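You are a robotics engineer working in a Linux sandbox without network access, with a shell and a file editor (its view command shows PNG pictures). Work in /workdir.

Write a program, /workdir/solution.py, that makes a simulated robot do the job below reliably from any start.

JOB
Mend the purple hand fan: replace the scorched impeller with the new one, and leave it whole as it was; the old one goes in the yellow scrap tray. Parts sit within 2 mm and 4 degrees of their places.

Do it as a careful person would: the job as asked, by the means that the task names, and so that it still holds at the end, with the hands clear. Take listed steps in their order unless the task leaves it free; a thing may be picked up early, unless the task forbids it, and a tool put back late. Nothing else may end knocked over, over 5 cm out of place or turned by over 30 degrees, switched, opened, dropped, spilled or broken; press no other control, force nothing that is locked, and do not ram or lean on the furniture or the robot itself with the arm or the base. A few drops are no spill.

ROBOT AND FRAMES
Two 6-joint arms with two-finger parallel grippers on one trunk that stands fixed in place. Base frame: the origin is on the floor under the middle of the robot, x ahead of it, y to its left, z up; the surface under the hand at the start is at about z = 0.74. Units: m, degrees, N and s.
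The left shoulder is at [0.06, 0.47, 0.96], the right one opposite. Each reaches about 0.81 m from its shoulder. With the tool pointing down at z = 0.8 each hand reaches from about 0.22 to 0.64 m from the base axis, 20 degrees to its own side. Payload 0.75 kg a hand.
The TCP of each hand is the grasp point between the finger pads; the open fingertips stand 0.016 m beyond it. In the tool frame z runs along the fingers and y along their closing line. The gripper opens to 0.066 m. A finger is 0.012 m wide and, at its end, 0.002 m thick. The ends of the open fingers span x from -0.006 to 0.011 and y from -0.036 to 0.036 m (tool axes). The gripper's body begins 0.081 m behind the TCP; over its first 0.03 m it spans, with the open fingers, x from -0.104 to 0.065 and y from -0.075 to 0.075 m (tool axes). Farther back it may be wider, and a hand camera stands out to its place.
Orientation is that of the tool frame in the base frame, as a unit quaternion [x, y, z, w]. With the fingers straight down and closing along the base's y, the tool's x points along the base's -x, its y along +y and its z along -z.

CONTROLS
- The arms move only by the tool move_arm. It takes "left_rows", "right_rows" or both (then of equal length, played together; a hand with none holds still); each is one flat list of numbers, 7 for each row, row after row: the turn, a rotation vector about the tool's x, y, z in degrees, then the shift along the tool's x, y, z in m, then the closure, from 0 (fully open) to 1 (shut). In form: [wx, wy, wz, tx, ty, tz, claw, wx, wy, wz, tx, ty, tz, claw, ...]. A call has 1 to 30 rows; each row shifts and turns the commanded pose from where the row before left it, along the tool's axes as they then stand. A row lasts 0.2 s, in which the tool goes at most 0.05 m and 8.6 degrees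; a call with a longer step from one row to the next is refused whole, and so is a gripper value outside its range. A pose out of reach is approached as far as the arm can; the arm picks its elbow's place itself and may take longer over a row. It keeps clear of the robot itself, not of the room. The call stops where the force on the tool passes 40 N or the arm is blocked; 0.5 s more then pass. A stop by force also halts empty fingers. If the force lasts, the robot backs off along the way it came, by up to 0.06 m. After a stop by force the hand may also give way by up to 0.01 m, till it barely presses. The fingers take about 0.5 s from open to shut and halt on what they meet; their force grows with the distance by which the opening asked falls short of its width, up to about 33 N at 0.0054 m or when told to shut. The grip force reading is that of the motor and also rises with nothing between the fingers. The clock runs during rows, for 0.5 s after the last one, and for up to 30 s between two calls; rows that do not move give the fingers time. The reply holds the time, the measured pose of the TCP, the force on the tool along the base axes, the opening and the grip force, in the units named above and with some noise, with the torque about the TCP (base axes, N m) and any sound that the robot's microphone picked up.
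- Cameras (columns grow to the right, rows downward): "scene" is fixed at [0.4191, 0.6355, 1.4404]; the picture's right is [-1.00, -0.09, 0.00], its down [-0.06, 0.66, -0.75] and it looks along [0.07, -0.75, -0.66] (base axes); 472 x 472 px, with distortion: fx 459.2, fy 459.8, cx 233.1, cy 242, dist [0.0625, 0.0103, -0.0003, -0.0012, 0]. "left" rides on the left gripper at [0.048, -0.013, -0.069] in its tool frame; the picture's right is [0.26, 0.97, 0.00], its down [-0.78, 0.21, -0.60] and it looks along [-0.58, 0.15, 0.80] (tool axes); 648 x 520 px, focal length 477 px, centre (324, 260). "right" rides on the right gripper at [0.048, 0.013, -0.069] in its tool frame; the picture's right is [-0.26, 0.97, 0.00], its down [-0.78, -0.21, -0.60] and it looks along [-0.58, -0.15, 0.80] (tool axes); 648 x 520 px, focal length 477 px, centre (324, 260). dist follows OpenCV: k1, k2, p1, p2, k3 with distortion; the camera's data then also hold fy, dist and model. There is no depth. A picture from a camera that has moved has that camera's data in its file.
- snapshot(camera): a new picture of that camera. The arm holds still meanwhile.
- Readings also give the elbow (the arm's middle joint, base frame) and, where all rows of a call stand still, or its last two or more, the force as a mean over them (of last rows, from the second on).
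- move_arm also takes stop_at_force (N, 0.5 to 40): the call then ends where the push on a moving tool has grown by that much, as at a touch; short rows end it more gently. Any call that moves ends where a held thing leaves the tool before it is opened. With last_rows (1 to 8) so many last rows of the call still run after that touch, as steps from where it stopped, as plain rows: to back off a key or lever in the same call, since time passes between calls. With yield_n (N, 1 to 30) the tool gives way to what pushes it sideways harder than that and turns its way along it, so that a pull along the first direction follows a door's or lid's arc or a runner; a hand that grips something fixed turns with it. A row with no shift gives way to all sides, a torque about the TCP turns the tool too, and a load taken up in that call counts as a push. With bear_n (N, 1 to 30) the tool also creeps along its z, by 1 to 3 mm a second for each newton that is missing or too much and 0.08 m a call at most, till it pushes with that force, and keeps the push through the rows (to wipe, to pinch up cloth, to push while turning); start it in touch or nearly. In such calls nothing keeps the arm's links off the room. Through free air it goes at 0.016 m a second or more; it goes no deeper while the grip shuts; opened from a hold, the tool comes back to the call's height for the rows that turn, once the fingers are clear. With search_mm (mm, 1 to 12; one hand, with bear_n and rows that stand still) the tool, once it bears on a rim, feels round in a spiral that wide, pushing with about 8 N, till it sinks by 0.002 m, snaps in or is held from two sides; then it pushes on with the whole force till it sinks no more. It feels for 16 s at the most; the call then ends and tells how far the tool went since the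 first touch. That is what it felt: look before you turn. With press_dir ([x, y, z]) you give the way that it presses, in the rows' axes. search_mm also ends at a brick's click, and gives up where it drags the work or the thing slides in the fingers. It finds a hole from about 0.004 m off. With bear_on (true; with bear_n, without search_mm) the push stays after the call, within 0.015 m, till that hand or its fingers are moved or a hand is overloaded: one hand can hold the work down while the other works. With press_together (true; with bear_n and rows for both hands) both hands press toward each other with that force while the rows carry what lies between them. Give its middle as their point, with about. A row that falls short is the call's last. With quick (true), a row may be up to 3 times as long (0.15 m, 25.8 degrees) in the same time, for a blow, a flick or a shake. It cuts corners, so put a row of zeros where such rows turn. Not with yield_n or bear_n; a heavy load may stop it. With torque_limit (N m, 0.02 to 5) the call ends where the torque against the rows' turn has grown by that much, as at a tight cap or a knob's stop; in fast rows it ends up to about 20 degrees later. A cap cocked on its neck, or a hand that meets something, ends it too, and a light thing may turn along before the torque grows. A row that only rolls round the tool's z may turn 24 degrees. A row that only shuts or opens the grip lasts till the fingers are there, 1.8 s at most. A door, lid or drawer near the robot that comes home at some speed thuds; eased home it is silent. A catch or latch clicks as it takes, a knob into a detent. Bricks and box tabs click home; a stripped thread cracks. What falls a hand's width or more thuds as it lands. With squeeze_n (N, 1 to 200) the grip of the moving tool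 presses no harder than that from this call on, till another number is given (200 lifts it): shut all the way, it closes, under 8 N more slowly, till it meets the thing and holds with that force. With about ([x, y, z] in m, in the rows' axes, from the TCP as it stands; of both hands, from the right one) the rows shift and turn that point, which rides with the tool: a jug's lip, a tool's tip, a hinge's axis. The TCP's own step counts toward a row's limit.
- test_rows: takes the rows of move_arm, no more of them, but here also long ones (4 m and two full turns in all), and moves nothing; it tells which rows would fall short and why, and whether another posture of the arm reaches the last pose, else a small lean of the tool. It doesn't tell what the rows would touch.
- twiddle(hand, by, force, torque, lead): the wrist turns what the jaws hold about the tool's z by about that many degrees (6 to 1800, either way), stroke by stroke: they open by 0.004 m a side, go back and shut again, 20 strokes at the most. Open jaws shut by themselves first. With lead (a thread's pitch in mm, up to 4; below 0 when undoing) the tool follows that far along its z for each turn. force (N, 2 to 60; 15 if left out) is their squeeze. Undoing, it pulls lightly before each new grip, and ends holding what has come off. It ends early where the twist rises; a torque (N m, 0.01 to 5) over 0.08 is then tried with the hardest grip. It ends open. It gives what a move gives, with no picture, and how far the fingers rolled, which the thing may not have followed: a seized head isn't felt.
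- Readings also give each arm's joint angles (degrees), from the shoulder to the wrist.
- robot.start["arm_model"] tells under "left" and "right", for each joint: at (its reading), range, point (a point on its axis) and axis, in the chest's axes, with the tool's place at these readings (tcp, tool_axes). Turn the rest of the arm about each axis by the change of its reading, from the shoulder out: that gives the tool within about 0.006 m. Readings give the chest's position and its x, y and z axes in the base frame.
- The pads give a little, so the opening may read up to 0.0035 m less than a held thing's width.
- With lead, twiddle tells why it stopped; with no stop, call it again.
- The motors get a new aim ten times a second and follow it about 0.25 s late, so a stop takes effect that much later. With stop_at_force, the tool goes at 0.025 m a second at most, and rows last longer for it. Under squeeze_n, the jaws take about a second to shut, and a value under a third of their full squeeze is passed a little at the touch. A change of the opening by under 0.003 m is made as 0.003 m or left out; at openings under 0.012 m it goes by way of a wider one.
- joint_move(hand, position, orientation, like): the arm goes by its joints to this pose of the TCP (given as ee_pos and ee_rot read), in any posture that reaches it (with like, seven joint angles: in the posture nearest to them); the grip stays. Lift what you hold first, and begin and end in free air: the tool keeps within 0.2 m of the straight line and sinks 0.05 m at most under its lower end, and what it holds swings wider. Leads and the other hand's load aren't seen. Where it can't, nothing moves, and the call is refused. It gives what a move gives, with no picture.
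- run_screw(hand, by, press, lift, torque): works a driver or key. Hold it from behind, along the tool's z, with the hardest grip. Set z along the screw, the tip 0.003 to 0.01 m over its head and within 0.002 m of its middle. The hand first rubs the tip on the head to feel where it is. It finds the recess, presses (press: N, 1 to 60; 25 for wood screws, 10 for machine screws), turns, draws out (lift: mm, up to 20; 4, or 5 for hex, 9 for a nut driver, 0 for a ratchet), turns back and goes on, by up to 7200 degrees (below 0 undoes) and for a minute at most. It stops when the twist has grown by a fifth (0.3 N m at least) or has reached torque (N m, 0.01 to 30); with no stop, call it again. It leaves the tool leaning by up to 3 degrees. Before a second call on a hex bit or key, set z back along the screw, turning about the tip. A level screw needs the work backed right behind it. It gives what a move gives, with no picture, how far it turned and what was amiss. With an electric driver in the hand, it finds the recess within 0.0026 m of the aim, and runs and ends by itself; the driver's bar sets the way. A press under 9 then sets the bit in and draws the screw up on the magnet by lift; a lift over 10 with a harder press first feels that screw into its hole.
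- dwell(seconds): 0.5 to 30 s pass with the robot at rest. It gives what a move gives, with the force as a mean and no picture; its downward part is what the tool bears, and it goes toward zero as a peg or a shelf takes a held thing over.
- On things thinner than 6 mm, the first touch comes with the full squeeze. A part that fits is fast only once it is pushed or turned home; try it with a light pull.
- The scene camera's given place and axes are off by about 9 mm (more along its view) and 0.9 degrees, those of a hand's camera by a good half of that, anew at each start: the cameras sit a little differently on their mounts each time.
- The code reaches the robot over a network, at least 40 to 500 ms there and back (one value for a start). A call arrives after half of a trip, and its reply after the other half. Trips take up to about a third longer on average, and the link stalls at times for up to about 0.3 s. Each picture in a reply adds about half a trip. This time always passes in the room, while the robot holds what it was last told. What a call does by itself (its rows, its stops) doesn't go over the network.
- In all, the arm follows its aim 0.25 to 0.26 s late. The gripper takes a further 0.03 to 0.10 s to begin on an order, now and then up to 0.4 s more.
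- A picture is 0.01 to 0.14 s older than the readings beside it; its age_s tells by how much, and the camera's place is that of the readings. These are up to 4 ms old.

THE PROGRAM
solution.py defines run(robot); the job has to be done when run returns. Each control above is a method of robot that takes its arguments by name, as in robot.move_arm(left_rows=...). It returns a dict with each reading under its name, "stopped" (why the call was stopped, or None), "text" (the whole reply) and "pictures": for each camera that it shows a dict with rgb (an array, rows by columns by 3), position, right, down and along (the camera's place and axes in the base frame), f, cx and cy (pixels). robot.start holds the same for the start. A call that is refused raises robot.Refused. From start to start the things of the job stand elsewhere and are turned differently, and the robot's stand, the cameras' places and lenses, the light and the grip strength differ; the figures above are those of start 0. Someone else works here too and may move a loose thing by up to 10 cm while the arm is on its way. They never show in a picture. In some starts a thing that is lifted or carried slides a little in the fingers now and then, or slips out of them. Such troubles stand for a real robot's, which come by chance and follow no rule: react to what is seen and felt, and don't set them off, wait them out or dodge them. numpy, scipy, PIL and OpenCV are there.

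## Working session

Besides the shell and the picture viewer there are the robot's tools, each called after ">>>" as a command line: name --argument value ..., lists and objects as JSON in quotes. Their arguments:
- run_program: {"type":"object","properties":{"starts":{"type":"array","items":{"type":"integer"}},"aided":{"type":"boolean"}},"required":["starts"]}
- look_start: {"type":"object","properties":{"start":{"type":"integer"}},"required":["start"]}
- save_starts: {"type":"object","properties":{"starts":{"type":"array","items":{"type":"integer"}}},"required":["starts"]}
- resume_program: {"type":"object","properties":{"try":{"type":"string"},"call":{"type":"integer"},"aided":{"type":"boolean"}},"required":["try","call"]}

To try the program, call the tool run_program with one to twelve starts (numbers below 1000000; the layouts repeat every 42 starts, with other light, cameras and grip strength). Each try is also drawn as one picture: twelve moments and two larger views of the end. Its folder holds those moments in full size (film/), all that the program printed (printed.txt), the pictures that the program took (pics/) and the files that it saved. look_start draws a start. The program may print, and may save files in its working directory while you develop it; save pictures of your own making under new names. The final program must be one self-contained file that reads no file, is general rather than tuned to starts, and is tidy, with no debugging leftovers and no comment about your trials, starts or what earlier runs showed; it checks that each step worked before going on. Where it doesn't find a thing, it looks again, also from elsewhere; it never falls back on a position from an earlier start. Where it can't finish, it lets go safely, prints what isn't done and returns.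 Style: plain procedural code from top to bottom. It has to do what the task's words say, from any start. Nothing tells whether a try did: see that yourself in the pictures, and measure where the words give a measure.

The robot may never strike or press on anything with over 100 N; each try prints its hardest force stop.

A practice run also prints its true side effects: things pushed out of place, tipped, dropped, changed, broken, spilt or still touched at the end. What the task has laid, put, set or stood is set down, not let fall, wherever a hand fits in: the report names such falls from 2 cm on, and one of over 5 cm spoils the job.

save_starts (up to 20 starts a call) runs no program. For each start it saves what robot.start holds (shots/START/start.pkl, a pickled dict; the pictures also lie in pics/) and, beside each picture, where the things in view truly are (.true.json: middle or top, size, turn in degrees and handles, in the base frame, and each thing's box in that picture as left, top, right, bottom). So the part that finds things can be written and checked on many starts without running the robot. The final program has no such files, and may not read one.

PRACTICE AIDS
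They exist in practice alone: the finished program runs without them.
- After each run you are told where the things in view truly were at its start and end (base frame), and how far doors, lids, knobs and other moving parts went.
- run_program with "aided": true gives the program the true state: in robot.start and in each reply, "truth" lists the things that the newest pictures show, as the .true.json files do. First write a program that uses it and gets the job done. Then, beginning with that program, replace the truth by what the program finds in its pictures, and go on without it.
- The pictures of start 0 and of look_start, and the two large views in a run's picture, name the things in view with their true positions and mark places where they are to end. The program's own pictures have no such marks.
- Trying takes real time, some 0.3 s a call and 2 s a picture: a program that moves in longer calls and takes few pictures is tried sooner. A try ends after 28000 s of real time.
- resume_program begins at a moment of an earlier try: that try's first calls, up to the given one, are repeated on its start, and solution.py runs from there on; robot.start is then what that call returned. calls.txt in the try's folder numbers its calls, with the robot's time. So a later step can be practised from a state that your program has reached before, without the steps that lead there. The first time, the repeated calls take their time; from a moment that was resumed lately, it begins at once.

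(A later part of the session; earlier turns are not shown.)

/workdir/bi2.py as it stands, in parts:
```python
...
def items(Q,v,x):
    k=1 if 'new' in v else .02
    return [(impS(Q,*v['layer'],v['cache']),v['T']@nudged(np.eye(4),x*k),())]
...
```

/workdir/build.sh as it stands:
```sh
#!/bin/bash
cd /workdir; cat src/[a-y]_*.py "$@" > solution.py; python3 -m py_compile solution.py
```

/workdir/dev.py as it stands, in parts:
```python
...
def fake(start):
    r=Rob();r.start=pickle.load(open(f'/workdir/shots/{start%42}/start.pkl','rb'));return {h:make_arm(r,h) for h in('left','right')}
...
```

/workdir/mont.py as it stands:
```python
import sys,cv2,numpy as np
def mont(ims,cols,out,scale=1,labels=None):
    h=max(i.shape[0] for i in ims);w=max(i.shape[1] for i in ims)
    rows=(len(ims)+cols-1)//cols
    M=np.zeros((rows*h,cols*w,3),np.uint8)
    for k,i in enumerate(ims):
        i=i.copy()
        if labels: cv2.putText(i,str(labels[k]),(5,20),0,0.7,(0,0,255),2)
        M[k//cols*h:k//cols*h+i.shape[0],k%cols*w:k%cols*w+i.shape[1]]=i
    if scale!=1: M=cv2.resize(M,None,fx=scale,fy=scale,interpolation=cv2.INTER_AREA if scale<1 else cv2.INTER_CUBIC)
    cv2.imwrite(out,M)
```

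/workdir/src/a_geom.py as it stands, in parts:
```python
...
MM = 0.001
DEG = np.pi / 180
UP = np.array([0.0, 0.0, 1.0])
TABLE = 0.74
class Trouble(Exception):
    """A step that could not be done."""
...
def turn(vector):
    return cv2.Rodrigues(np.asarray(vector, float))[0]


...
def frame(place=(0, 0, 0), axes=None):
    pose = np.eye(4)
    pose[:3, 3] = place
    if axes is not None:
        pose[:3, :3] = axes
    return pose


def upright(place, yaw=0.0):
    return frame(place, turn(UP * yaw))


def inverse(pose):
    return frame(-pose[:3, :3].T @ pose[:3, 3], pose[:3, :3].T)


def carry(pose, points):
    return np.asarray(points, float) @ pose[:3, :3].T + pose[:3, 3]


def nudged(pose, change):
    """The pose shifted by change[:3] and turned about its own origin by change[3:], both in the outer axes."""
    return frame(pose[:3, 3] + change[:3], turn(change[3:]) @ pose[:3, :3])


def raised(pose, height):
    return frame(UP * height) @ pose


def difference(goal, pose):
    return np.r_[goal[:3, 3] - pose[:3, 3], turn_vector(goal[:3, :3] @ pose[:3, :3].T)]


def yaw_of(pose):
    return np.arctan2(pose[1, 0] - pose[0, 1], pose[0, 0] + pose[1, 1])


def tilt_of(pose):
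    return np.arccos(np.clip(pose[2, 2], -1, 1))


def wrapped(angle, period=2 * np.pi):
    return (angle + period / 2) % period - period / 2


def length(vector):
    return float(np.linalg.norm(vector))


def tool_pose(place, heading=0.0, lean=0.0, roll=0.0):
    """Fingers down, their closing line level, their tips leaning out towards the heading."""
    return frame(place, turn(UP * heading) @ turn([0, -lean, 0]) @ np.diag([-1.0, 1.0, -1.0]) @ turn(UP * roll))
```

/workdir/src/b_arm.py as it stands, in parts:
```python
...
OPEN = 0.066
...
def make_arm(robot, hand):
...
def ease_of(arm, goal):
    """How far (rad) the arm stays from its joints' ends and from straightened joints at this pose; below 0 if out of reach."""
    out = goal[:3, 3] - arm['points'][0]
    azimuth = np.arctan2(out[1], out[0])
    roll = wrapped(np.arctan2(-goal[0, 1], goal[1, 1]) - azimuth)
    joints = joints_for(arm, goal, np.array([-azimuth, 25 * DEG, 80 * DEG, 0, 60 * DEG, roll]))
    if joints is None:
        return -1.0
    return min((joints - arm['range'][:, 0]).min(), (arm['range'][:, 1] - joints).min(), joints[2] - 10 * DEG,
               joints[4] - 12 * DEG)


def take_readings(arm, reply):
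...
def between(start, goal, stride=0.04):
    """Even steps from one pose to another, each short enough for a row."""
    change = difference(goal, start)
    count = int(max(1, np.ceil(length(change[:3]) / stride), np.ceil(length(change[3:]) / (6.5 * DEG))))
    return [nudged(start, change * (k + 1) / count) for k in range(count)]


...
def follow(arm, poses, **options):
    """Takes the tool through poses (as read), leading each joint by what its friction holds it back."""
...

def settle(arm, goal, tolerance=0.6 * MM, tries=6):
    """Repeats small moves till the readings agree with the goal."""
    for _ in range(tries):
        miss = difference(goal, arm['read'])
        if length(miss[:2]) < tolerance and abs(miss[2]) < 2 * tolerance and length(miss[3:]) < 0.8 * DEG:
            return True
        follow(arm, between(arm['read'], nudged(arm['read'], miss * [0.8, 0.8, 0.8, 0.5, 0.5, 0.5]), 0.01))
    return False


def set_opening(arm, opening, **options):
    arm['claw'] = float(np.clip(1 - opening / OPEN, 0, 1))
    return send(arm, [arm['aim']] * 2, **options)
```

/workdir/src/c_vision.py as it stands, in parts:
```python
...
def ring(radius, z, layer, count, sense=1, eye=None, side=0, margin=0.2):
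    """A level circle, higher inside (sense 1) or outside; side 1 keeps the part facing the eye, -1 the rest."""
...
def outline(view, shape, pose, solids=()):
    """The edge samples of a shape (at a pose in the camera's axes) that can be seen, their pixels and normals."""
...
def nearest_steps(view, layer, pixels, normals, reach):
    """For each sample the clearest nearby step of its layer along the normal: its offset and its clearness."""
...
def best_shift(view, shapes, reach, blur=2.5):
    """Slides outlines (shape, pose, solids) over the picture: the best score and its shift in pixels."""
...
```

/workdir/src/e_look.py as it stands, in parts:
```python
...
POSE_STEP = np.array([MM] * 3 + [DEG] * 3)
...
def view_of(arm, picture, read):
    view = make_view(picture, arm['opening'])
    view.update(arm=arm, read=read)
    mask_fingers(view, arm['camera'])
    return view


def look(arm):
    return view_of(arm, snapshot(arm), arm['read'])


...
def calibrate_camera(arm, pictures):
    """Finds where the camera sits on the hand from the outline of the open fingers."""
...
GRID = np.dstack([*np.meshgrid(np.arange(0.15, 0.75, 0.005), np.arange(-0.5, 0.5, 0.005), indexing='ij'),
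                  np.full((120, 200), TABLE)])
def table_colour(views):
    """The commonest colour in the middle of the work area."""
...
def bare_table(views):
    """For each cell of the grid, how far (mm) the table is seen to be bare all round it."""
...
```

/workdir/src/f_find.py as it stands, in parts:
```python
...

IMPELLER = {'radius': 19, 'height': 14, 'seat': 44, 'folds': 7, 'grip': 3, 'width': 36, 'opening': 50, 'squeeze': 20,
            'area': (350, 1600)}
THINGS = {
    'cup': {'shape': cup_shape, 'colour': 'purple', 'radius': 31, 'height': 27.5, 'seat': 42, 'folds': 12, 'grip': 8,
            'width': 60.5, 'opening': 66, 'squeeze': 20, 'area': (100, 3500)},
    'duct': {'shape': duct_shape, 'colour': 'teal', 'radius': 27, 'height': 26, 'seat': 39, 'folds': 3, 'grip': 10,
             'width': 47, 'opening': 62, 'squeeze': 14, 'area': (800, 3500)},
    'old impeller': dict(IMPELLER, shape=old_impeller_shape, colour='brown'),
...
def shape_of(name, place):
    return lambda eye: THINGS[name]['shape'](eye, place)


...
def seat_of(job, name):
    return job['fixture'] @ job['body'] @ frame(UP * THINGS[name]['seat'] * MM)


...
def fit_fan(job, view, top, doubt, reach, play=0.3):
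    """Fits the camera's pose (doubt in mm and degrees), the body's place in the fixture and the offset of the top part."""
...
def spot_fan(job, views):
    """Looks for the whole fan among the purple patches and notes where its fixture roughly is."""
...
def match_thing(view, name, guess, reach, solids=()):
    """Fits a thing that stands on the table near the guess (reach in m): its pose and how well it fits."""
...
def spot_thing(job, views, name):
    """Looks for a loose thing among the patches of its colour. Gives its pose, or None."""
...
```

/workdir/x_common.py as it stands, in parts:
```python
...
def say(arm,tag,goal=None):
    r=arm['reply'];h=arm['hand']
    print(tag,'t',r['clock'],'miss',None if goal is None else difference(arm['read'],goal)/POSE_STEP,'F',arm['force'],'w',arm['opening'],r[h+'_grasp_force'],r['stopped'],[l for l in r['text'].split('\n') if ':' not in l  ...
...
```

```bash
cd /workdir; python3 - <<'E'
s=open('src/b_arm.py').read()
s=s.replace("np.array([-azimuth, 25 * DEG, 80 * DEG, 0, 60 * DEG, roll])","np.array([-azimuth * arm['side'], 25 * DEG, 80 * DEG, 0, 60 * DEG, roll * arm['side']])")
open('src/b_arm.py','w').write(s)
s=open('src/f_find.py').read()
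s+='''

def sight_fan(job, view, doubt=(3, 1.5), reach=25, play=0.3):
    """Corrects the arm's bias and the body's place by a view of the fan. Gives the fit."""
    top = job['fitted'][-1] if job['fitted'] else None
    result = fit_fan(job, view, top, doubt, reach, play)
    fixture, body = result['share'][:2]
    result['good'] = sum(result['count']) > 35 and max(fixture, body) > 0.6 and min(result['share'][1:]) > 0.35
    if result['good']:
        view['arm']['bias'], job['body'] = result['bias'], result['body']
    return result


def sight_held(view):
    """Measures how the held part sits between the fingers."""
    held, to_camera = view['arm']['held'], inverse(view['arm']['camera'])
    shape, pinch = shape_of(held['name'], 'hand'), frame([0.003, 0, 0.01])
    guesses = [pinch @ frame([dx, 0, dz], turn([0, tip * DEG, 0])) @ inverse(pinch) @ held['pose']
               for dx in (0, -0.004, 0.004) for dz in (0, 0.003, 0.006) for tip in (0, -8, 8, -16, 16)]
    guesses[1:] = sorted(guesses[1:], key=lambda pose: -best_shift(view, [(shape, to_camera @ pose, ())], 8, 4.0)[0])
    best = None
    for pose in guesses[:4]:
        result = fit(lambda x: [(view, shape, to_camera @ nudged(pose, x), ())], POSE_STEP * [3, 2, 3, 2, 4, 4], None,
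                     (14, 10, 6, 4, 3, 2, 2))
        if best is None or result['count'][0] > best['count'][0] + 3:
            best = dict(result, pose=nudged(pose, result['x']))
    if best['share'][0] > 0.55:
        held['pose'] = best['pose']
    return best['share'][0] > 0.55
'''
open('src/f_find.py','w').write(s)
E
cat > src/g_move.py <<'E'


# ---------------------------------------------------------------- moving among the things

def grip_pose(place, heading, lean, roll=0.0):
    """The tool's pose with the middle of the fingertips at the place."""
    return tool_pose(place, heading, lean, roll) @ frame([-0.0031, 0, -0.016])


def true_pose(arm):
    return nudged(arm['read'], arm['bias'])


def as_read(arm, pose):
    return nudged(pose, -arm['bias'])


def azimuth_of(arm, place):
    return np.arctan2(place[1] - arm['points'][0][1], place[0] - arm['points'][0][0])


def hand_points(opening):
    """Points on the outside of the fingers, the crossbar, the motor, the camera and the wrist, in the tool's axes."""
    slices = ((16, -2, 8, 2.5), (6, -6, 10, 7), (-4, -9, 12, 11), (-14, -13, 14, 15), (-34, -19, 19, 24), (-55, -25, 24, 33))
    points = [[x, side * (opening / MM / 2 + y), z] for z, back, front, thick in slices
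              for x in (back, front) for y in (0, thick) for side in (-1, 1)]
    points += [[x, y, z] for x in (-28, 0, 28) for y in range(-75, 76, 25) for z in (-81, -110)]
    points += [[x, y, z] for x in (-104, -80, -55) for y in (-25, 0, 25) for z in (-81, -110, -140)]
    points += [[x, y, z] for x, z in ((45, -62), (65, -75)) for y in (-25, 0, 25)]
    points += [[x, y, z] for x in (-35, 0, 35) for y in (-35, 0, 35) for z in (-140, -170, -200, -230)]
    return np.array(points) * MM


def obstacles(job, skip=None):
    """Upright prisms (pose, radius or half sizes, top; mm): the robot's stand, the fixture, the fan and the loose things."""
    fixture = job['fixture']
    found = [(frame([-0.32, 0, TABLE]), (500, 1000), 80), (fixture, 37, 14), (fixture, 31, 43), (fixture, 4, 55)]
    found += [(fixture @ frame([0, y * MM, 0]), size, top)
              for y, size, top in ((-89, (20, 56), 47), (-56, (40, 96), 6), (-56, (12, 118), 7), (-130, (28, 9), 36))]
    found += [(fixture, THINGS[name]['radius'], THINGS[name]['seat'] + THINGS[name]['height']) for name in job['fitted']]
    return found + [(pose, THINGS[name]['radius'], THINGS[name]['height'])
                    for name, pose in job['places'].items() if name != skip]


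def gaps(points, prism):
    """How far (mm) the points lie beside a prism and above its top."""
    pose, size, top = prism
    flat = carry(inverse(upright(pose[:3, 3], yaw_of(pose))), points)[:, :2] / MM
    if np.isscalar(size):
        beside = np.linalg.norm(flat, axis=1) - size
    else:
        beside = np.linalg.norm(np.maximum(np.abs(flat) - size, 0), axis=1)
    return beside, (points[:, 2] - TABLE) / MM - top


def distance_between(points, others):
    return np.sqrt(((points[:, None] - others[None]) ** 2).sum(2).min()) / MM


def strain(job, arm, pose, opening, prisms):
    """How awkward a pose of the tool is: 0 with room to spare, infinite where it collides or lies out of reach."""
    points = carry(pose, hand_points(opening))
    other = job['right' if arm['hand'] == 'left' else 'left']
    room = min([np.maximum(*gaps(points, prism)).min() for prism in prisms] +
               [distance_between(points, carry(true_pose(other), hand_points(other['opening']))) - 15])
    if room < 4:
        return np.inf
    ease = min(ease_of(arm, as_read(arm, raised(pose, height))) for height in (0, 0.07)) / DEG
    return np.inf if ease < 1.5 else max(15 - room, 0) + 2 * max(8 - ease, 0)


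def cheapest(options, extra):
    """Of (cost, *option) the option whose cost plus extra(*option) is least, or None."""
    least, best = np.inf, None
    for cost, *option in sorted(options, key=lambda item: item[0]):
        if cost >= least:
            break
        total = cost + extra(*option)
        if total < least:
            least, best = total, option
    return best


def check_move(arm, played):
    held = arm['held']
    if held and arm['opening'] < (THINGS[held['name']]['width'] - 8) * MM:
        raise Trouble('the %s slipped out of the fingers' % held['name'])
    if not played:
        raise Trouble('the %s arm was stopped: %s' % (arm['hand'], arm['reply']['stopped'] or 'out of reach'))


def glide(arm, goal, stride=0.04):
    """Moves straight to a true pose, by so much a row."""
    check_move(arm, follow(arm, between(arm['read'], as_read(arm, goal), stride)))


def miss_of(arm, goal):
    return difference(goal, true_pose(arm))


def arrived(arm, goal, tolerance):
    miss = miss_of(arm, goal)
    return length(miss[:2]) < tolerance and abs(miss[2]) < 3 * tolerance and length(miss[3:]) < 1.2 * DEG


def settle(arm, goal, tolerance=0.6 * MM):
    """Repeats small moves till the readings agree with the goal."""
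    for _ in range(5):
        if not arrived(arm, goal, tolerance):
            glide(arm, nudged(true_pose(arm), miss_of(arm, goal) * 0.8), 0.01)


def travel(job, arm, goal):
    """Takes the tool to a true pose, passing above whatever lies on the way."""
    start, points, prisms = true_pose(arm), hand_points(arm['opening']), obstacles(job)
    if arm['held']:
        foot = ring(THINGS[arm['held']['name']]['radius'], 0, 0, 16)[:, :3]
        points = np.vstack([points, carry(arm['held']['pose'], np.vstack([foot, foot / 2]))])
    level = 0.0
    for pose in between(start, goal, 0.008):
        outside = carry(pose, points)
        lowest = (outside[:, 2].min() - TABLE) / MM
        for prism in prisms:
            beside, above = gaps(outside, prism)
            lowest = min(lowest, above[beside < 12].min(initial=np.inf))
        level = max(level, pose[2, 3] + (12 - lowest) * MM)
    if level > start[2, 3] + 2 * MM:
        glide(arm, raised(start, level - start[2, 3]), 0.012)
    glide(arm, raised(goal, max(level - goal[2, 3], 0)), 0.025 if arm['held'] else 0.04)
    if level > goal[2, 3] + MM:
        glide(arm, goal, 0.012)


def lower(arm, goal, beyond=0.007):
    """Goes down in small steps till something bears the hand. Gives the height above the goal at which it did, or None."""
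    free = None
    for height in np.arange(0.006, -beyond, -0.002):
        glide(arm, raised(goal, height), 0.003 if free is None else 0.001)
        left, force = -miss_of(arm, goal)[2], arm['force'][2]
        free = min(force, 4.0) if free is None else free
        if force > free + 3.5 or (left > height + 0.003 and force > free + 1.5):
            return left
    return None


def press(arm, force, rows=10, **options):
    """Pushes straight down with this force."""
    down = true_pose(arm)[:3, :3].T @ -UP
    played = send(arm, [arm['aim']] * rows, bear_n=force, press_dir=[float(value) for value in down], **options)
    arm['aim'] = arm['read']
    return played


def go_home(job, arm):
    home = tool_pose([0.28, 0.36 * arm['side'], 1.0])
    if job['fixture'] is None:
        glide(arm, home)
    elif not arrived(arm, home, 0.02):
        travel(job, arm, home)
E
python3 - <<'E'
s=open('/workdir/src/b_arm.py').read()
a=s.index('def settle');b=s.index('def set_opening')
open('/workdir/src/b_arm.py','w').write(s[:a]+s[b:])
E
cat > src/h_survey.py <<'E'


# ---------------------------------------------------------------- surveying the table

HEADING, LEAN = -45 * DEG, 15 * DEG
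LOOKOUTS = [[(0.25, 0.22, -8), (0.25, 0.04, -8)], [(0.3, 0.12, -20), (0.42, 0.2, -10), (0.25, 0.34, -8)]]


def take_pictures(job, arm, lookouts):
    """Pictures of the table from above, each with the tool's pose as read."""
    pictures = []
    for x, y, lean in lookouts:
        pose = tool_pose([x, y * arm['side'], 1.0], -15 * DEG * arm['side'], lean * DEG)
        if job['fixture'] is None:
            glide(arm, pose)
        else:
            travel(job, arm, pose)
        pictures.append((snapshot(arm), arm['read']))
    return pictures


def first_views(job, arm):
    """Calibrates the hand's camera and gives its views of the table."""
    pictures = []
    for lookouts in LOOKOUTS:
        pictures += take_pictures(job, arm, lookouts)
        if calibrate_camera(arm, [picture for picture, _ in pictures]):
            views = [view_of(arm, *item) for item in pictures]
            arm['table'] = table_colour(views)
            go_home(job, arm)
            return views
    raise Trouble('the %s camera does not show its fingers' % arm['hand'])


def view_fan(job, arm, offsets, heading, lean):
    """Sights the fan from each of these offsets from its head. Gives the read and the true places of the tool."""
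    pairs = []
    for offset in offsets:
        travel(job, arm, tool_pose(carry(job['fixture'], np.array(offset) * MM), heading + yaw_of(job['fixture']), lean))
        if sight_fan(job, look(arm), (15, 6), 90)['good']:
            pairs.append((arm['read'][:3, 3], true_pose(arm)[:3, 3]))
    return np.array(pairs).reshape(-1, 2, 3)


def anchor_fixture(job):
    """Sets the fixture's place and yaw so that the left tool's true places agree best with its readings."""
    arm = job['left']
    pairs = view_fan(job, arm, [(-95, -35, 170), (-15, 55, 170), (-80, 50, 150)], HEADING, 5 * DEG)
    if len(pairs) < 2:
        raise Trouble('the fan is not seen clearly')
    read, true = pairs[:, 0, :2] @ [1, 1j], pairs[:, 1, :2] @ [1, 1j]
    spin = np.vdot(true - true.mean(), read - read.mean())
    shift = read.mean() - spin / abs(spin) * true.mean()
    change = upright([shift.real, shift.imag, 0], np.angle(spin))
    job['fixture'] = change @ job['fixture']
    arm['bias'] = difference(change @ true_pose(arm), arm['read'])


def survey(job):
    """Finds the fan, the tray, the new impeller and the bare parts of the table."""
    left, right = job['left'], job['right']
    go_home(job, left)
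    views = first_views(job, right) + first_views(job, left)
    for arm in (left, right, None):
        if spot_fan(job, views):
            break
        if arm is None:
            raise Trouble('the fan is not found')
        views += [view_of(arm, *item) for item in take_pictures(job, arm, LOOKOUTS[1])]
        go_home(job, arm)
    anchor_fixture(job)
    go_home(job, left)
    if not any(len(view_fan(job, right, [offset], 50 * DEG, LEAN)) for offset in ((-70, -135, 170), (-90, -160, 200))):
        raise Trouble('the right hand does not see the fan')
    job['bare'] = bare_table(views)
    for name in ('tray', 'new impeller'):
        pose = spot_thing(job, views, name)
        if pose is None:
            search(job, name)
        else:
            job['places'][name] = pose


def search(job, name):
    """Looks for a loose thing from above, with either hand."""
    last = job['places'].get(name)
    arms = [job['left'], job['right']][::-1 if last is not None and last[1, 3] < -0.05 else 1]
    for lookouts in LOOKOUTS:
        for arm, other in (arms, arms[::-1]):
            if not arm['held']:
                go_home(job, other)
                views = [view_of(arm, *item) for item in take_pictures(job, arm, lookouts)]
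                pose = spot_thing(job, views, name)
                if pose is not None:
                    job['places'][name] = pose
                    return
    raise Trouble('the %s is not found' % name)
E
cat > src/i_handle.py <<'E'


# ---------------------------------------------------------------- handling the parts

def grip_on(name, pose, heading, lean):
    """The tool's pose for gripping a part that stands at this pose; the heading counts from the part's own axes."""
    return grip_pose(carry(pose, UP * THINGS[name]['grip'] * MM), yaw_of(pose) + heading, lean)


def sight_part(job, arm, name):
    """Looks at a part, on the fan or on the table, and gives its pose."""
    view = look(arm)
    if name in job['fitted']:
        result = sight_fan(job, view)
        if not result['good']:
            raise Trouble('the %s is not seen on the fan' % name)
        return seat_of(job, name) @ nudged(np.eye(4), result['offset'])
    last = job['places'][name]
    pose, share = match_thing(view, name, upright([*last[:2, 3], TABLE], yaw_of(last)), 0.02)
    if share < 0.55:
        raise Trouble('the %s is not where it was' % name)
    job['places'][name] = pose
    return pose


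def grasp(job, arm, name, heading, lean):
    """Brings the open fingers over a part, centres them by sight, goes down and shuts them."""
    thing = THINGS[name]
    hover = (thing['height'] - thing['grip'] + 12) * MM
    set_opening(arm, thing['opening'] * MM)
    pose = seat_of(job, name) if name in job['fitted'] else job['places'][name]
    travel(job, arm, raised(grip_on(name, pose, heading, lean), hover + 0.015))
    for _ in range(5):
        pose = sight_part(job, arm, name)
        grip = grip_on(name, pose, heading, lean)
        if arrived(arm, raised(grip, hover), 1.2 * MM):
            break
        glide(arm, raised(grip, hover), 0.008)
    glide(arm, grip, 0.004)
    if arm['force'][2] > 9:
        raise Trouble('the fingers are stopped on the way down to the %s' % name)
    settle(arm, grip, 0.8 * MM)
    set_opening(arm, 0, squeeze_n=thing['squeeze'])
    if abs(arm['opening'] / MM - thing['width']) > 4:
        raise Trouble('the fingers did not close on the %s' % name)
    arm['held'] = {'name': name, 'pose': inverse(true_pose(arm)) @ pose}


def let_go(arm, height):
    """Opens the fingers and draws them straight up."""
    name, arm['held'] = arm['held']['name'], None
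    start = true_pose(arm)
    set_opening(arm, THINGS[name]['opening'] * MM)
    glide(arm, raised(start, height), 0.004)


def free_spot(job, arm, name, held, near, suits=lambda pose: 0.0):
    """The pose on bare table, near a place, at which this hand can best set down a part that it holds so."""
    thing, prisms = THINGS[name], obstacles(job, name)
    cells = GRID[::2, ::2].reshape(-1, 3)
    bare = job['bare'][::2, ::2].ravel() - thing['radius']
    clear = np.min([gaps(cells, prism)[0] for prism in prisms], axis=0) - thing['radius']
    costs = np.linalg.norm((cells - near)[:, :2], axis=1) / 0.01 + np.maximum(25 - bare, 0) / 2 + np.maximum(35 - clear, 0) / 2
    heading = yaw_of(inverse(held) @ frame(axes=np.diag([-1.0, 1.0, -1.0])))
    options = [(cost + abs(aside) / 10, upright(cell, azimuth_of(arm, cell) + aside * DEG - heading))
               for cell, cost in zip(cells[(bare > 8) & (clear > 15)], costs[(bare > 8) & (clear > 15)]) if cost < 40
               for aside in (0, -25, 25)]
    best = cheapest(options, lambda pose: strain(job, arm, pose @ inverse(held), thing['opening'] * MM, prisms) + suits(pose))
    if best is None:
        raise Trouble('there is no free place for the %s' % name)
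    return best[0]


def set_down(job, arm, pose):
    """Stands the held part on the table."""
    name = arm['held']['name']
    goal = pose @ inverse(arm['held']['pose'])
    travel(job, arm, raised(goal, 0.015))
    height = lower(arm, goal)
    if height is None or height > 0.008:
        raise Trouble('the %s does not come to rest on the table' % name)
    job['places'][name] = upright(pose[:3, 3], yaw_of(pose))
    let_go(arm, (THINGS[name]['height'] - THINGS[name]['grip'] + 20) * MM)
    sight_part(job, arm, name)


def hold_fan(job):
    """Presses the handle down with the shut right hand, so that tight parts can be pulled off the head."""
    arm, prisms = job['right'], obstacles(job)
    place = carry(job['fixture'], np.array([0, -72, 47]) * MM)
    working = np.vstack([carry(raised(grip_on('cup', seat_of(job, 'cup'), HEADING, LEAN), height), hand_points(OPEN))
                         for height in (0, 0.025, 0.05, 0.075)])
    options = [(abs(lean - 40) / 2 + abs(heading - 80) / 5, grip_pose(place, heading * DEG, lean * DEG, roll * DEG))
               for heading in range(40, 121, 10) for lean in range(20, 51, 5) for roll in (90, -90)]
    best = cheapest(options, lambda pose: strain(job, arm, raised(pose, 0.012), 0, prisms) +
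                    2 * max(45 - distance_between(carry(pose, hand_points(0)), working), 0))
    if best is None:
        raise Trouble('the right hand cannot reach the handle')
    set_opening(arm, 0, squeeze_n=20)
    travel(job, arm, raised(best[0], 0.025))
    settle(arm, raised(best[0], 0.015), 2 * MM)
    if lower(arm, best[0], 0.012) is None:
        raise Trouble('the right hand does not feel the handle')
    press(arm, 18, bear_on=True)
    job['holding'] = True


def release_fan(job):
    arm = job['right']
    job['holding'] = False
    take_readings(arm, job['left']['reply'])
    arm['aim'] = arm['read']
    glide(arm, raised(true_pose(arm), 0.04), 0.008)
    set_opening(arm, OPEN)


def pull_off(job, name):
    """Takes the uppermost part off the head."""
    arm, thing = job['left'], THINGS[name]
    grasp(job, arm, name, HEADING, LEAN)
    start = true_pose(arm)
    for _ in range(12):
        risen = true_pose(arm)[2, 3] - start[2, 3]
        if risen > 0.006:
            break
        glide(arm, raised(start, risen + 0.003), 0.0015)
    job['fitted'].pop()
    glide(arm, raised(start, (72 - thing['seat']) * MM), 0.003)


def seat(job, name):
    """Puts the held part on the head."""
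    arm, thing = job['left'], THINGS[name]

    def goal_now():
        turned = yaw_of(inverse(seat_of(job, name)) @ true_pose(arm) @ arm['held']['pose']) if goal is not None else yaw
        period = 2 * np.pi / thing['folds']
        return seat_of(job, name) @ upright([0, 0, 0], turned - wrapped(turned, period)) @ inverse(arm['held']['pose'])

    goal = None
    yaw = HEADING - yaw_of(inverse(arm['held']['pose']) @ frame(axes=np.diag([-1.0, 1.0, -1.0])))
    goal = goal_now()
    top = max([55] + [THINGS[other]['seat'] + THINGS[other]['height'] for other in job['fitted']])
    travel(job, arm, raised(goal, (top + 10 - thing['seat']) * MM))
    for height in ((top + 5 - thing['seat']) * MM, thing['entry'] * MM):
        for _ in range(5):
            view = look(arm)
            sight_held(view)
            sight_fan(job, view, (2, 1), 15)
            goal = goal_now()
            if arrived(arm, raised(goal, height), 0.5 * MM):
                break
            glide(arm, raised(goal, height), 0.003)
            settle(arm, raised(goal, height), 0.4 * MM)
    return goal
E
sed -i "s/'grip': 3, 'width': 36/'entry': 12, 'grip': 3, 'width': 36/; s/'folds': 12, 'grip': 8/'folds': 12, 'entry': 6, 'grip': 8/; s/'folds': 3, 'grip': 10/'folds': 3, 'entry': 8, 'grip': 10/" src/f_find.py
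cat > x_dev.py <<'E'

import pickle,time,traceback
np.set_printoptions(precision=1,suppress=True,linewidth=200)
LOG=[];NOTES=open('notes.txt','w');DEPTH=[0];SHOTS=[0];TRUTH={}
def note(*a): print('  '*DEPTH[0]+' '.join(str(x) for x in a),file=NOTES,flush=True)
def short(p): return '%s y%.1f t%.1f'%((p[:3,3]-UP*TABLE)/MM,yaw_of(p)/DEG,tilt_of(p)/DEG)
_send=send
def send(arm,aims,**o):
    ok=_send(arm,aims,**o);r=arm['reply']
    extra=[l for l in r['text'].split('\n') if not any(l.startswith(k) for k in('left_','right_','clock','chest'))]
    note('>',arm['hand'][0],'c%d'%CALLS[0],'t%.0f'%r['clock'],'tip',(carry(true_pose(arm),[.0031,0,.016])-UP*TABLE)/MM,'F',arm['force'],'w%.1f'%(arm['opening']/MM),{k:v for k,v in o.items() if k!='press_dir'} or '',r['stopped'] or '',extra or '')
    return ok
CALLS=[0]
class Counted:
    def __init__(s,r): s.r=r;s.start=r.start;s.Refused=r.Refused
    def __getattr__(s,n):
        def call(**k): CALLS[0]+=1;return getattr(s.r,n)(**k)
        return call
def snapshot(arm):
    r=arm['robot'].snapshot(camera=arm['hand']);p=r['pictures'][arm['hand']];SHOTS[0]+=1
    T={t['name']:t for t in r.get('truth') or [] if 'centre' in t}
    ch=[]
    for n,k in(('rear cup','cup'),('air duct','duct'),('scorched impeller','old'),('new impeller','new'),('rejected hand fan','fan'),('yellow scrap tray','tray')):
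        if n in T:
            t=T[n];s='%s(%d %d %d y%d t%d)'%(k,round(t['centre'][0]*1000),round(t['centre'][1]*1000),round(t['foot_top_z'][0]*1000-740),t['yaw']+90,t['tilt'])
            if TRUTH.get(k)!=s: ch.append(s);TRUTH[k]=s
    cv2.imwrite('s%03d.png'%SHOTS[0],p['rgb'][...,::-1])
    p['n']=SHOTS[0];LOG.append(dict(n=SHOTS[0],call=CALLS[0],pic={k:v for k,v in p.items() if k!='rgb'},hand=arm['hand'],arm={k:(dict(v) if k=='held' and v else v) for k,v in arm.items() if k not in('robot','reply')},job=pickle.loads(pickle.dumps({k:v for k,v in JOB.items() if k not in('left','right','bare')})),truth=T,fits=[]))
    note('# s%d'%SHOTS[0],'c%d'%CALLS[0],*ch);return p
JOB={}
_make_view=make_view
def make_view(p,*a):
    v=_make_view(p,*a);v['n']=p.get('n');return v
_fit=fit
def fit(scene,*a,**k):
    r=_fit(scene,*a,**k);out=[]
    for view,shape,pose,solids in scene(r['x']):
        t,u,n=outline(view,shape,pose,solids)
        if len(t): o,c=nearest_steps(view,t[:,6].astype(int),u,n,2);out.append(np.c_[u,(np.abs(o)<1)&(c>.2)])
    if out and view.get('n'): LOG[view['n']-1]['fits'].append((traceback.extract_stack()[-2].name,np.vstack(out).astype('f4')))
    return r
def wrap(name,say=None,enter=True):
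    f=globals().get(name)
    if f is None: return
    def g(*a,**k):
        if enter: note('*',name,*[x if isinstance(x,str) else x['hand'] if isinstance(x,dict) and 'hand' in x else '%.3g'%x if isinstance(x,float) else '' for x in a]);DEPTH[0]+=1
        try: r=f(*a,**k)
        except Trouble as e:
            if not hasattr(e,'said'): note('!! Trouble',e);e.said=1
            raise
        finally: DEPTH[0]-=enter
        if say: note('=',name,say(r,*a))
        return r
    globals()[name]=g
for n in('survey','search','grasp','set_down','hold_fan','release_fan','pull_off','seat','let_go','go_home','fetch','scrap','relay','put_on','take_off','recover','check_seated','put_in_tray','push_home','drop_in'): wrap(n)
wrap('sight_fan',lambda r,job,v,*a:'%s bias %s body %s off %s %s %s'%(r['good'],r['bias']/POSE_STEP,np.r_[r['body'][:2,3]/MM,yaw_of(r['body'])/DEG],r['offset']/POSE_STEP,np.round(np.array(r['share'])*100).astype(int),r['count']),False)
wrap('match_thing',lambda r,v,n,*a:'s%s %s %s %.2f'%(v['n'],n,short(r[0]),r[1]),False)
wrap('sight_held',lambda r,v:'%s in hand %s; world %s'%(r,v['arm']['held']['pose'][:3,3]/MM,short(true_pose(v['arm'])@v['arm']['held']['pose'])),False)
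wrap('anchor_fixture',lambda r,job:short(job['fixture']))
wrap('lower',lambda r,*a:r and round(r/MM,1))
wrap('free_spot',lambda r,*a:short(r),False)
def dump(): pickle.dump(LOG,open('log.pkl','wb'))
E
cat > x4.py <<'E'
def run(robot):
  robot=Counted(robot);job=JOB
  job.update(left=make_arm(robot,'left'),right=make_arm(robot,'right'),fixture=None,body=np.eye(4),fitted=['old impeller','duct','cup'],places={},holding=False)
  L=job['left']
  try:
    survey(job);hold_fan(job)
    for name in('cup','duct','old impeller'):
        pull_off(job,name);v=look(L);sight_held(v);sight_fan(job,v)
        set_down(job,L,free_spot(job,L,name,L['held']['pose'],job['fixture'][:3,3]))
    release_fan(job);go_home(job,job['right'])
    c=job['fixture'][:3,3]
    for p,hd,ln in (([0,0,75],-45,15),([-50,10,70],-20,25),([0,-10,85],-10,-10)):
        travel(job,L,grip_pose(c+np.array(p)*MM,hd*DEG,ln*DEG));sight_fan(job,look(L))
    travel(job,L,grip_pose(c+UP*.075,HEADING,LEAN));sight_fan(job,look(L))
    for name in('new impeller','duct','cup'):
        pose=job['places'][name];per=2*np.pi/THINGS[name]['folds']
        k=np.round((azimuth_of(L,pose[:3,3])-yaw_of(pose)-HEADING)/per)*(name=='new impeller')
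        grasp(job,L,name,HEADING+k*per,LEAN);del job['places'][name]
        glide(L,raised(true_pose(L),.02),.004);sight_held(look(L))
        pickle.dump({k:({q:w for q,w in v.items() if q not in('robot','reply')} if k in('left','right') else v) for k,v in job.items()},open('job_%s.pkl'%name[:3],'wb'))
        goal=seat(job,name)
        for h in np.arange(THINGS[name]['entry']-2,-3,-2):
            glide(L,raised(goal,h*MM),.001);note('h',h,'left',-miss_of(L,goal)[:3]/MM)
            if L['force'][2]>8:break
        v=look(L);sight_held(v);sight_fan(job,v,(2,1),15)
        for f in(10,20,30):
            press(L,f);note('left',-miss_of(L,goal)[:3]/MM);v=look(L);sight_held(v);sight_fan(job,v,(2,1),15)
            if 'click' in L['reply']['text'] or name=='duct':break
        let_go(L,.035);job['fitted'].append(name);sight_fan(job,look(L),play=2)
    go_home(job,L)
  finally: dump()
E
./build.sh x_dev.py x4.py
cat > t7.py <<'E'
from dev import *
import time
A=fake(2);L,R=A['left'],A['right']
for c in((.355,.195),(.505,.095),(.455,.045),(.405,-.005),(.455,.195),(.505,.145),(.355,.045),(.405,.095),(.355,-.005)):
    job=dict(left=L,right=R,fixture=upright([*c,.74]),body=np.eye(4),fitted=['old impeller','duct','cup'],places={});L['read']=tool_pose([.28,.36,1.])
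    place = carry(job['fixture'], np.array([0, -72, 47]) * MM);prisms=obstacles(job);t=time.time()
    working = np.vstack([carry(raised(grip_on('cup', seat_of(job, 'cup'), HEADING, LEAN), height), hand_points(OPEN)) for height in (0, 0.025, 0.05, 0.075)])
    options = [(abs(lean - 40) / 2 + abs(heading - 80) / 5, grip_pose(place, heading * DEG, lean * DEG, roll * DEG),(heading,lean,roll)) for heading in range(40, 121, 10) for lean in range(20, 51, 5) for roll in (90, -90)]
    best = cheapest(options, lambda pose,_: strain(job, R, raised(pose, 0.012), 0, prisms) + 2 * max(45 - distance_between(carry(pose, hand_points(0)), working), 0))
    print(c,best and (best[1],round(distance_between(carry(best[0], hand_points(0)), working)),round(ease_of(R,best[0])/DEG)),round(time.time()-t,1),[round(ease_of(L,tool_pose(np.r_[c,.74]+np.array(o)*MM,HEADING,5*DEG))/DEG) for o in [(-95, -35, 170), (-15, 55, 170), (-80, 50, 150)]],[round(ease_of(R,tool_pose(np.r_[c,.74]+np.array(o)*MM,50*DEG,LEAN))/DEG) for o in ((-70, -135, 170), (-90, -160, 200))])
E
python3 t7.py
```

```text
(0.355, 0.195) ((80, 50, 90), 33, 5) 1.1 [45, 44, 38] [32, 40]
(0.505, 0.095) ((70, 50, 90), 37, 12) 1.3 [33, 34, 42] [34, 42]
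(0.455, 0.045) ((70, 50, 90), 37, 11) 1.1 [31, 35, 42] [41, 43]
(0.405, -0.005) ((70, 50, 90), 37, 14) 1.3 [26, 34, 40] [35, 39]
(0.455, 0.195) ((70, 50, 90), 37, 8) 2.0 [49, 50, 42] [19, 30]
(0.505, 0.145) ((70, 50, 90), 37, 12) 1.9 [41, 40, 48] [24, 33]
(0.355, 0.045) ((80, 50, 90), 33, 15) 1.1 [41, 48, 46] [36, 40]
(0.405, 0.095) ((70, 50, 90), 37, 5) 1.2 [45, 49, 45] [43, 44]
(0.355, -0.005) ((70, 50, 90), 37, 15) 1.2 [31, 41, 44] [33, 38]
```

```bash
cd /workdir && ls && wc -l src/*.py x_dev.py x4.py && cat build.sh && cat src/a_geom.py src/b_arm.py
```

```text
P.pkl
Q.pkl
Vimp.pkl
X.pkl
__pycache__
ba.py
bi.py
bi2.py
build.sh
dev.py
fing_ba.py
kin.py
mont.py
pics
plot.py
pr.sh
runs
shots
solution.py
src
start0
t1.py
t2.py
t3.py
t4.py
t5.py
t6.py
t7.py
v
x1.py
x2.py
x3.py
x4.py
x_common.py
x_dev.py
   77 src/a_geom.py
  123 src/b_arm.py
  177 src/c_vision.py
  134 src/d_shapes.py
  120 src/e_look.py
  154 src/f_find.py
  159 src/g_move.py
   97 src/h_survey.py
  155 src/i_handle.py
   62 x_dev.py
   31 x4.py
 1289 total
#!/bin/bash
cd /workdir; cat src/[a-y]_*.py "$@" > solution.py; python3 -m py_compile solution.py
import cv2
import numpy as np
from scipy.spatial.transform import Rotation

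MM = 0.001
DEG = np.pi / 180
UP = np.array([0.0, 0.0, 1.0])
TABLE = 0.74


class Trouble(Exception):
    """A step that could not be done."""


# ---------------------------------------------------------------- poses

def turn(vector):
    return cv2.Rodrigues(np.asarray(vector, float))[0]


def turn_vector(matrix):
    return Rotation.from_matrix(matrix).as_rotvec()


def frame(place=(0, 0, 0), axes=None):
    pose = np.eye(4)
    pose[:3, 3] = place
    if axes is not None:
        pose[:3, :3] = axes
    return pose


def upright(place, yaw=0.0):
    return frame(place, turn(UP * yaw))


def inverse(pose):
    return frame(-pose[:3, :3].T @ pose[:3, 3], pose[:3, :3].T)


def carry(pose, points):
    return np.asarray(points, float) @ pose[:3, :3].T + pose[:3, 3]


def nudged(pose, change):
    """The pose shifted by change[:3] and turned about its own origin by change[3:], both in the outer axes."""
    return frame(pose[:3, 3] + change[:3], turn(change[3:]) @ pose[:3, :3])


def raised(pose, height):
    return frame(UP * height) @ pose


def difference(goal, pose):
    return np.r_[goal[:3, 3] - pose[:3, 3], turn_vector(goal[:3, :3] @ pose[:3, :3].T)]


def yaw_of(pose):
    return np.arctan2(pose[1, 0] - pose[0, 1], pose[0, 0] + pose[1, 1])


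def tilt_of(pose):
    return np.arccos(np.clip(pose[2, 2], -1, 1))


def wrapped(angle, period=2 * np.pi):
    return (angle + period / 2) % period - period / 2


def length(vector):
    return float(np.linalg.norm(vector))


def tool_pose(place, heading=0.0, lean=0.0, roll=0.0):
    """Fingers down, their closing line level, their tips leaning out towards the heading."""
    return frame(place, turn(UP * heading) @ turn([0, -lean, 0]) @ np.diag([-1.0, 1.0, -1.0]) @ turn(UP * roll))


# ---------------------------------------------------------------- arms

JOINTS = [0, 1, 3, 4, 5, 6]
OPEN = 0.066
LAG_RISING = np.array([0.23, 0.3, 0.6, 0.2, -0.15, 0.25]) * DEG
LAG_FALLING = np.array([-0.23, -1.25, -0.2, -0.1, -0.3, -0.25]) * DEG
LEAD_GAIN = np.array([2.5, 5.0, 2.0, 0.5, 0.0, 0.5])


def make_arm(robot, hand):
    start = robot.start
    model = start['arm_model'][hand]
    chest = frame(start['chest position'], np.array(start['chest axes']).T)
    axes = np.array(model['axis'])[JOINTS] @ chest[:3, :3].T
    tool = Rotation.from_matrix(np.array(model['tool_axes']).T).as_matrix()
    side = 1 if hand == 'left' else -1
    lens = Rotation.from_matrix(np.array([[0.2562 * side, 0.9666, 0], [-0.7755, 0.2058 * side, -0.5967],
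                                          [-0.5768, 0.1529 * side, 0.8024]]).T).as_matrix()
    arm = {'robot': robot, 'hand': hand, 'side': side, 'zero': np.array(model['at'])[JOINTS] * DEG,
           'range': np.array(model['range'])[JOINTS] * DEG, 'points': carry(chest, np.array(model['point'])[JOINTS]),
           'axes': axes / np.linalg.norm(axes, axis=1, keepdims=True), 'tool': chest @ frame(model['tcp'], tool),
           'claw': 0.0, 'bias': np.zeros(6), 'held': None, 'camera': frame([0.0477, -0.0127 * side, -0.0694], lens)}
    take_readings(arm, start)
    arm['aim'] = arm['read']
    return arm


def forward(arm, joints):
    """The tool's pose at these joint angles, and how it changes with each of them."""
    chain, axes, points = np.eye(4), [], []
    for axis, point, angle in zip(arm['axes'], arm['points'], joints - arm['zero']):
        axes.append(chain[:3, :3] @ axis)
        points.append(carry(chain, point))
        spin = turn(axis * angle)
        chain = chain @ frame(point - spin @ point, spin)
    pose = chain @ arm['tool']
    return pose, np.r_[np.cross(axes, pose[:3, 3] - points).T, np.transpose(axes)]


def joints_for(arm, goal, joints):
    """The joint angles near the given ones that reach the goal, or None."""
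    for _ in range(25):
        pose, slopes = forward(arm, joints)
        miss = difference(goal, pose)
        if np.abs(miss).max() < 1e-6:
            return joints
        step = np.linalg.solve(slopes.T @ slopes + 1e-6 * np.eye(6), slopes.T @ miss)
        joints = joints + step * min(1.0, 0.4 / np.abs(step).max())
    return None


def ease_of(arm, goal):
    """How far (rad) the arm stays from its joints' ends and from straightened joints at this pose; below 0 if out of reach."""
    out = goal[:3, 3] - arm['points'][0]
    azimuth = np.arctan2(out[1], out[0])
    roll = wrapped(np.arctan2(-goal[0, 1], goal[1, 1]) - azimuth)
    joints = joints_for(arm, goal, np.array([-azimuth * arm['side'], 25 * DEG, 80 * DEG, 0, 60 * DEG, roll * arm['side']]))
    if joints is None:
        return -1.0
    return min((joints - arm['range'][:, 0]).min(), (arm['range'][:, 1] - joints).min(), joints[2] - 10 * DEG,
               joints[4] - 12 * DEG)


def take_readings(arm, reply):
    hand = arm['hand']
    arm['read'] = frame(reply[hand + '_ee_pos'], Rotation.from_quat(reply[hand + '_ee_rot']).as_matrix())
    coarse = np.array(reply[hand + '_joint angles'])[JOINTS] * DEG
    fine = joints_for(arm, arm['read'], coarse)
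    arm['joints'] = coarse if fine is None else fine
    arm['opening'], arm['force'], arm['reply'] = reply[hand + '_width'], np.array(reply[hand + '_force']), reply


def between(start, goal, stride=0.04):
    """Even steps from one pose to another, each short enough for a row."""
    change = difference(goal, start)
    count = int(max(1, np.ceil(length(change[:3]) / stride), np.ceil(length(change[3:]) / (6.5 * DEG))))
    return [nudged(start, change * (k + 1) / count) for k in range(count)]


def send(arm, aims, **options):
    """Commands a run of poses. Tells whether all of them were played."""
    rows, last = [], arm['aim']
    for aim in aims:
        for pose in between(last, aim, 0.049) if length(difference(aim, last)[3:]) > 8.4 * DEG or \
                length(difference(aim, last)[:3]) > 0.049 else [aim]:
            step = inverse(last) @ pose
            rows.append([*(turn_vector(step[:3, :3]) / DEG), *step[:3, 3], arm['claw']])
            last = pose
    for first in range(0, len(rows), 30):
        flat = [float(value) for row in rows[first:first + 30] for value in row]
        reply = arm['robot'].move_arm(**{arm['hand'] + '_rows': flat}, **options)
        take_readings(arm, reply)
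        if reply['stopped'] or 'out of reach' in reply['text']:
            arm['aim'] = arm['read']
            return False
    arm['aim'] = last
    return True


def follow(arm, poses, **options):
    """Takes the tool through poses (as read), leading each joint by what its friction holds it back."""
    joints = arm['joints']
    aimed = joints_for(arm, arm['aim'], joints)
    lead = np.zeros(6) if aimed is None else aimed - joints
    low, high = np.minimum(LAG_FALLING, lead), np.maximum(LAG_RISING, lead)
    aims = []
    for pose in poses:
        wanted = joints_for(arm, pose, joints)
        if wanted is None:
            raise Trouble('a pose lies beyond the reach of the %s arm' % arm['hand'])
        step, joints = wanted - joints, wanted
        fade = np.minimum(np.abs(step) / (6 * DEG), 1)
        low, high = low + fade * (LAG_FALLING - low), high + fade * (LAG_RISING - high)
        lead = np.clip(lead + LEAD_GAIN * step, low, high)
        aims.append(forward(arm, joints + lead)[0])
    return send(arm, aims + aims[-1:], **options)


def set_opening(arm, opening, **options):
    arm['claw'] = float(np.clip(1 - opening / OPEN, 0, 1))
    return send(arm, [arm['aim']] * 2, **options)
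```

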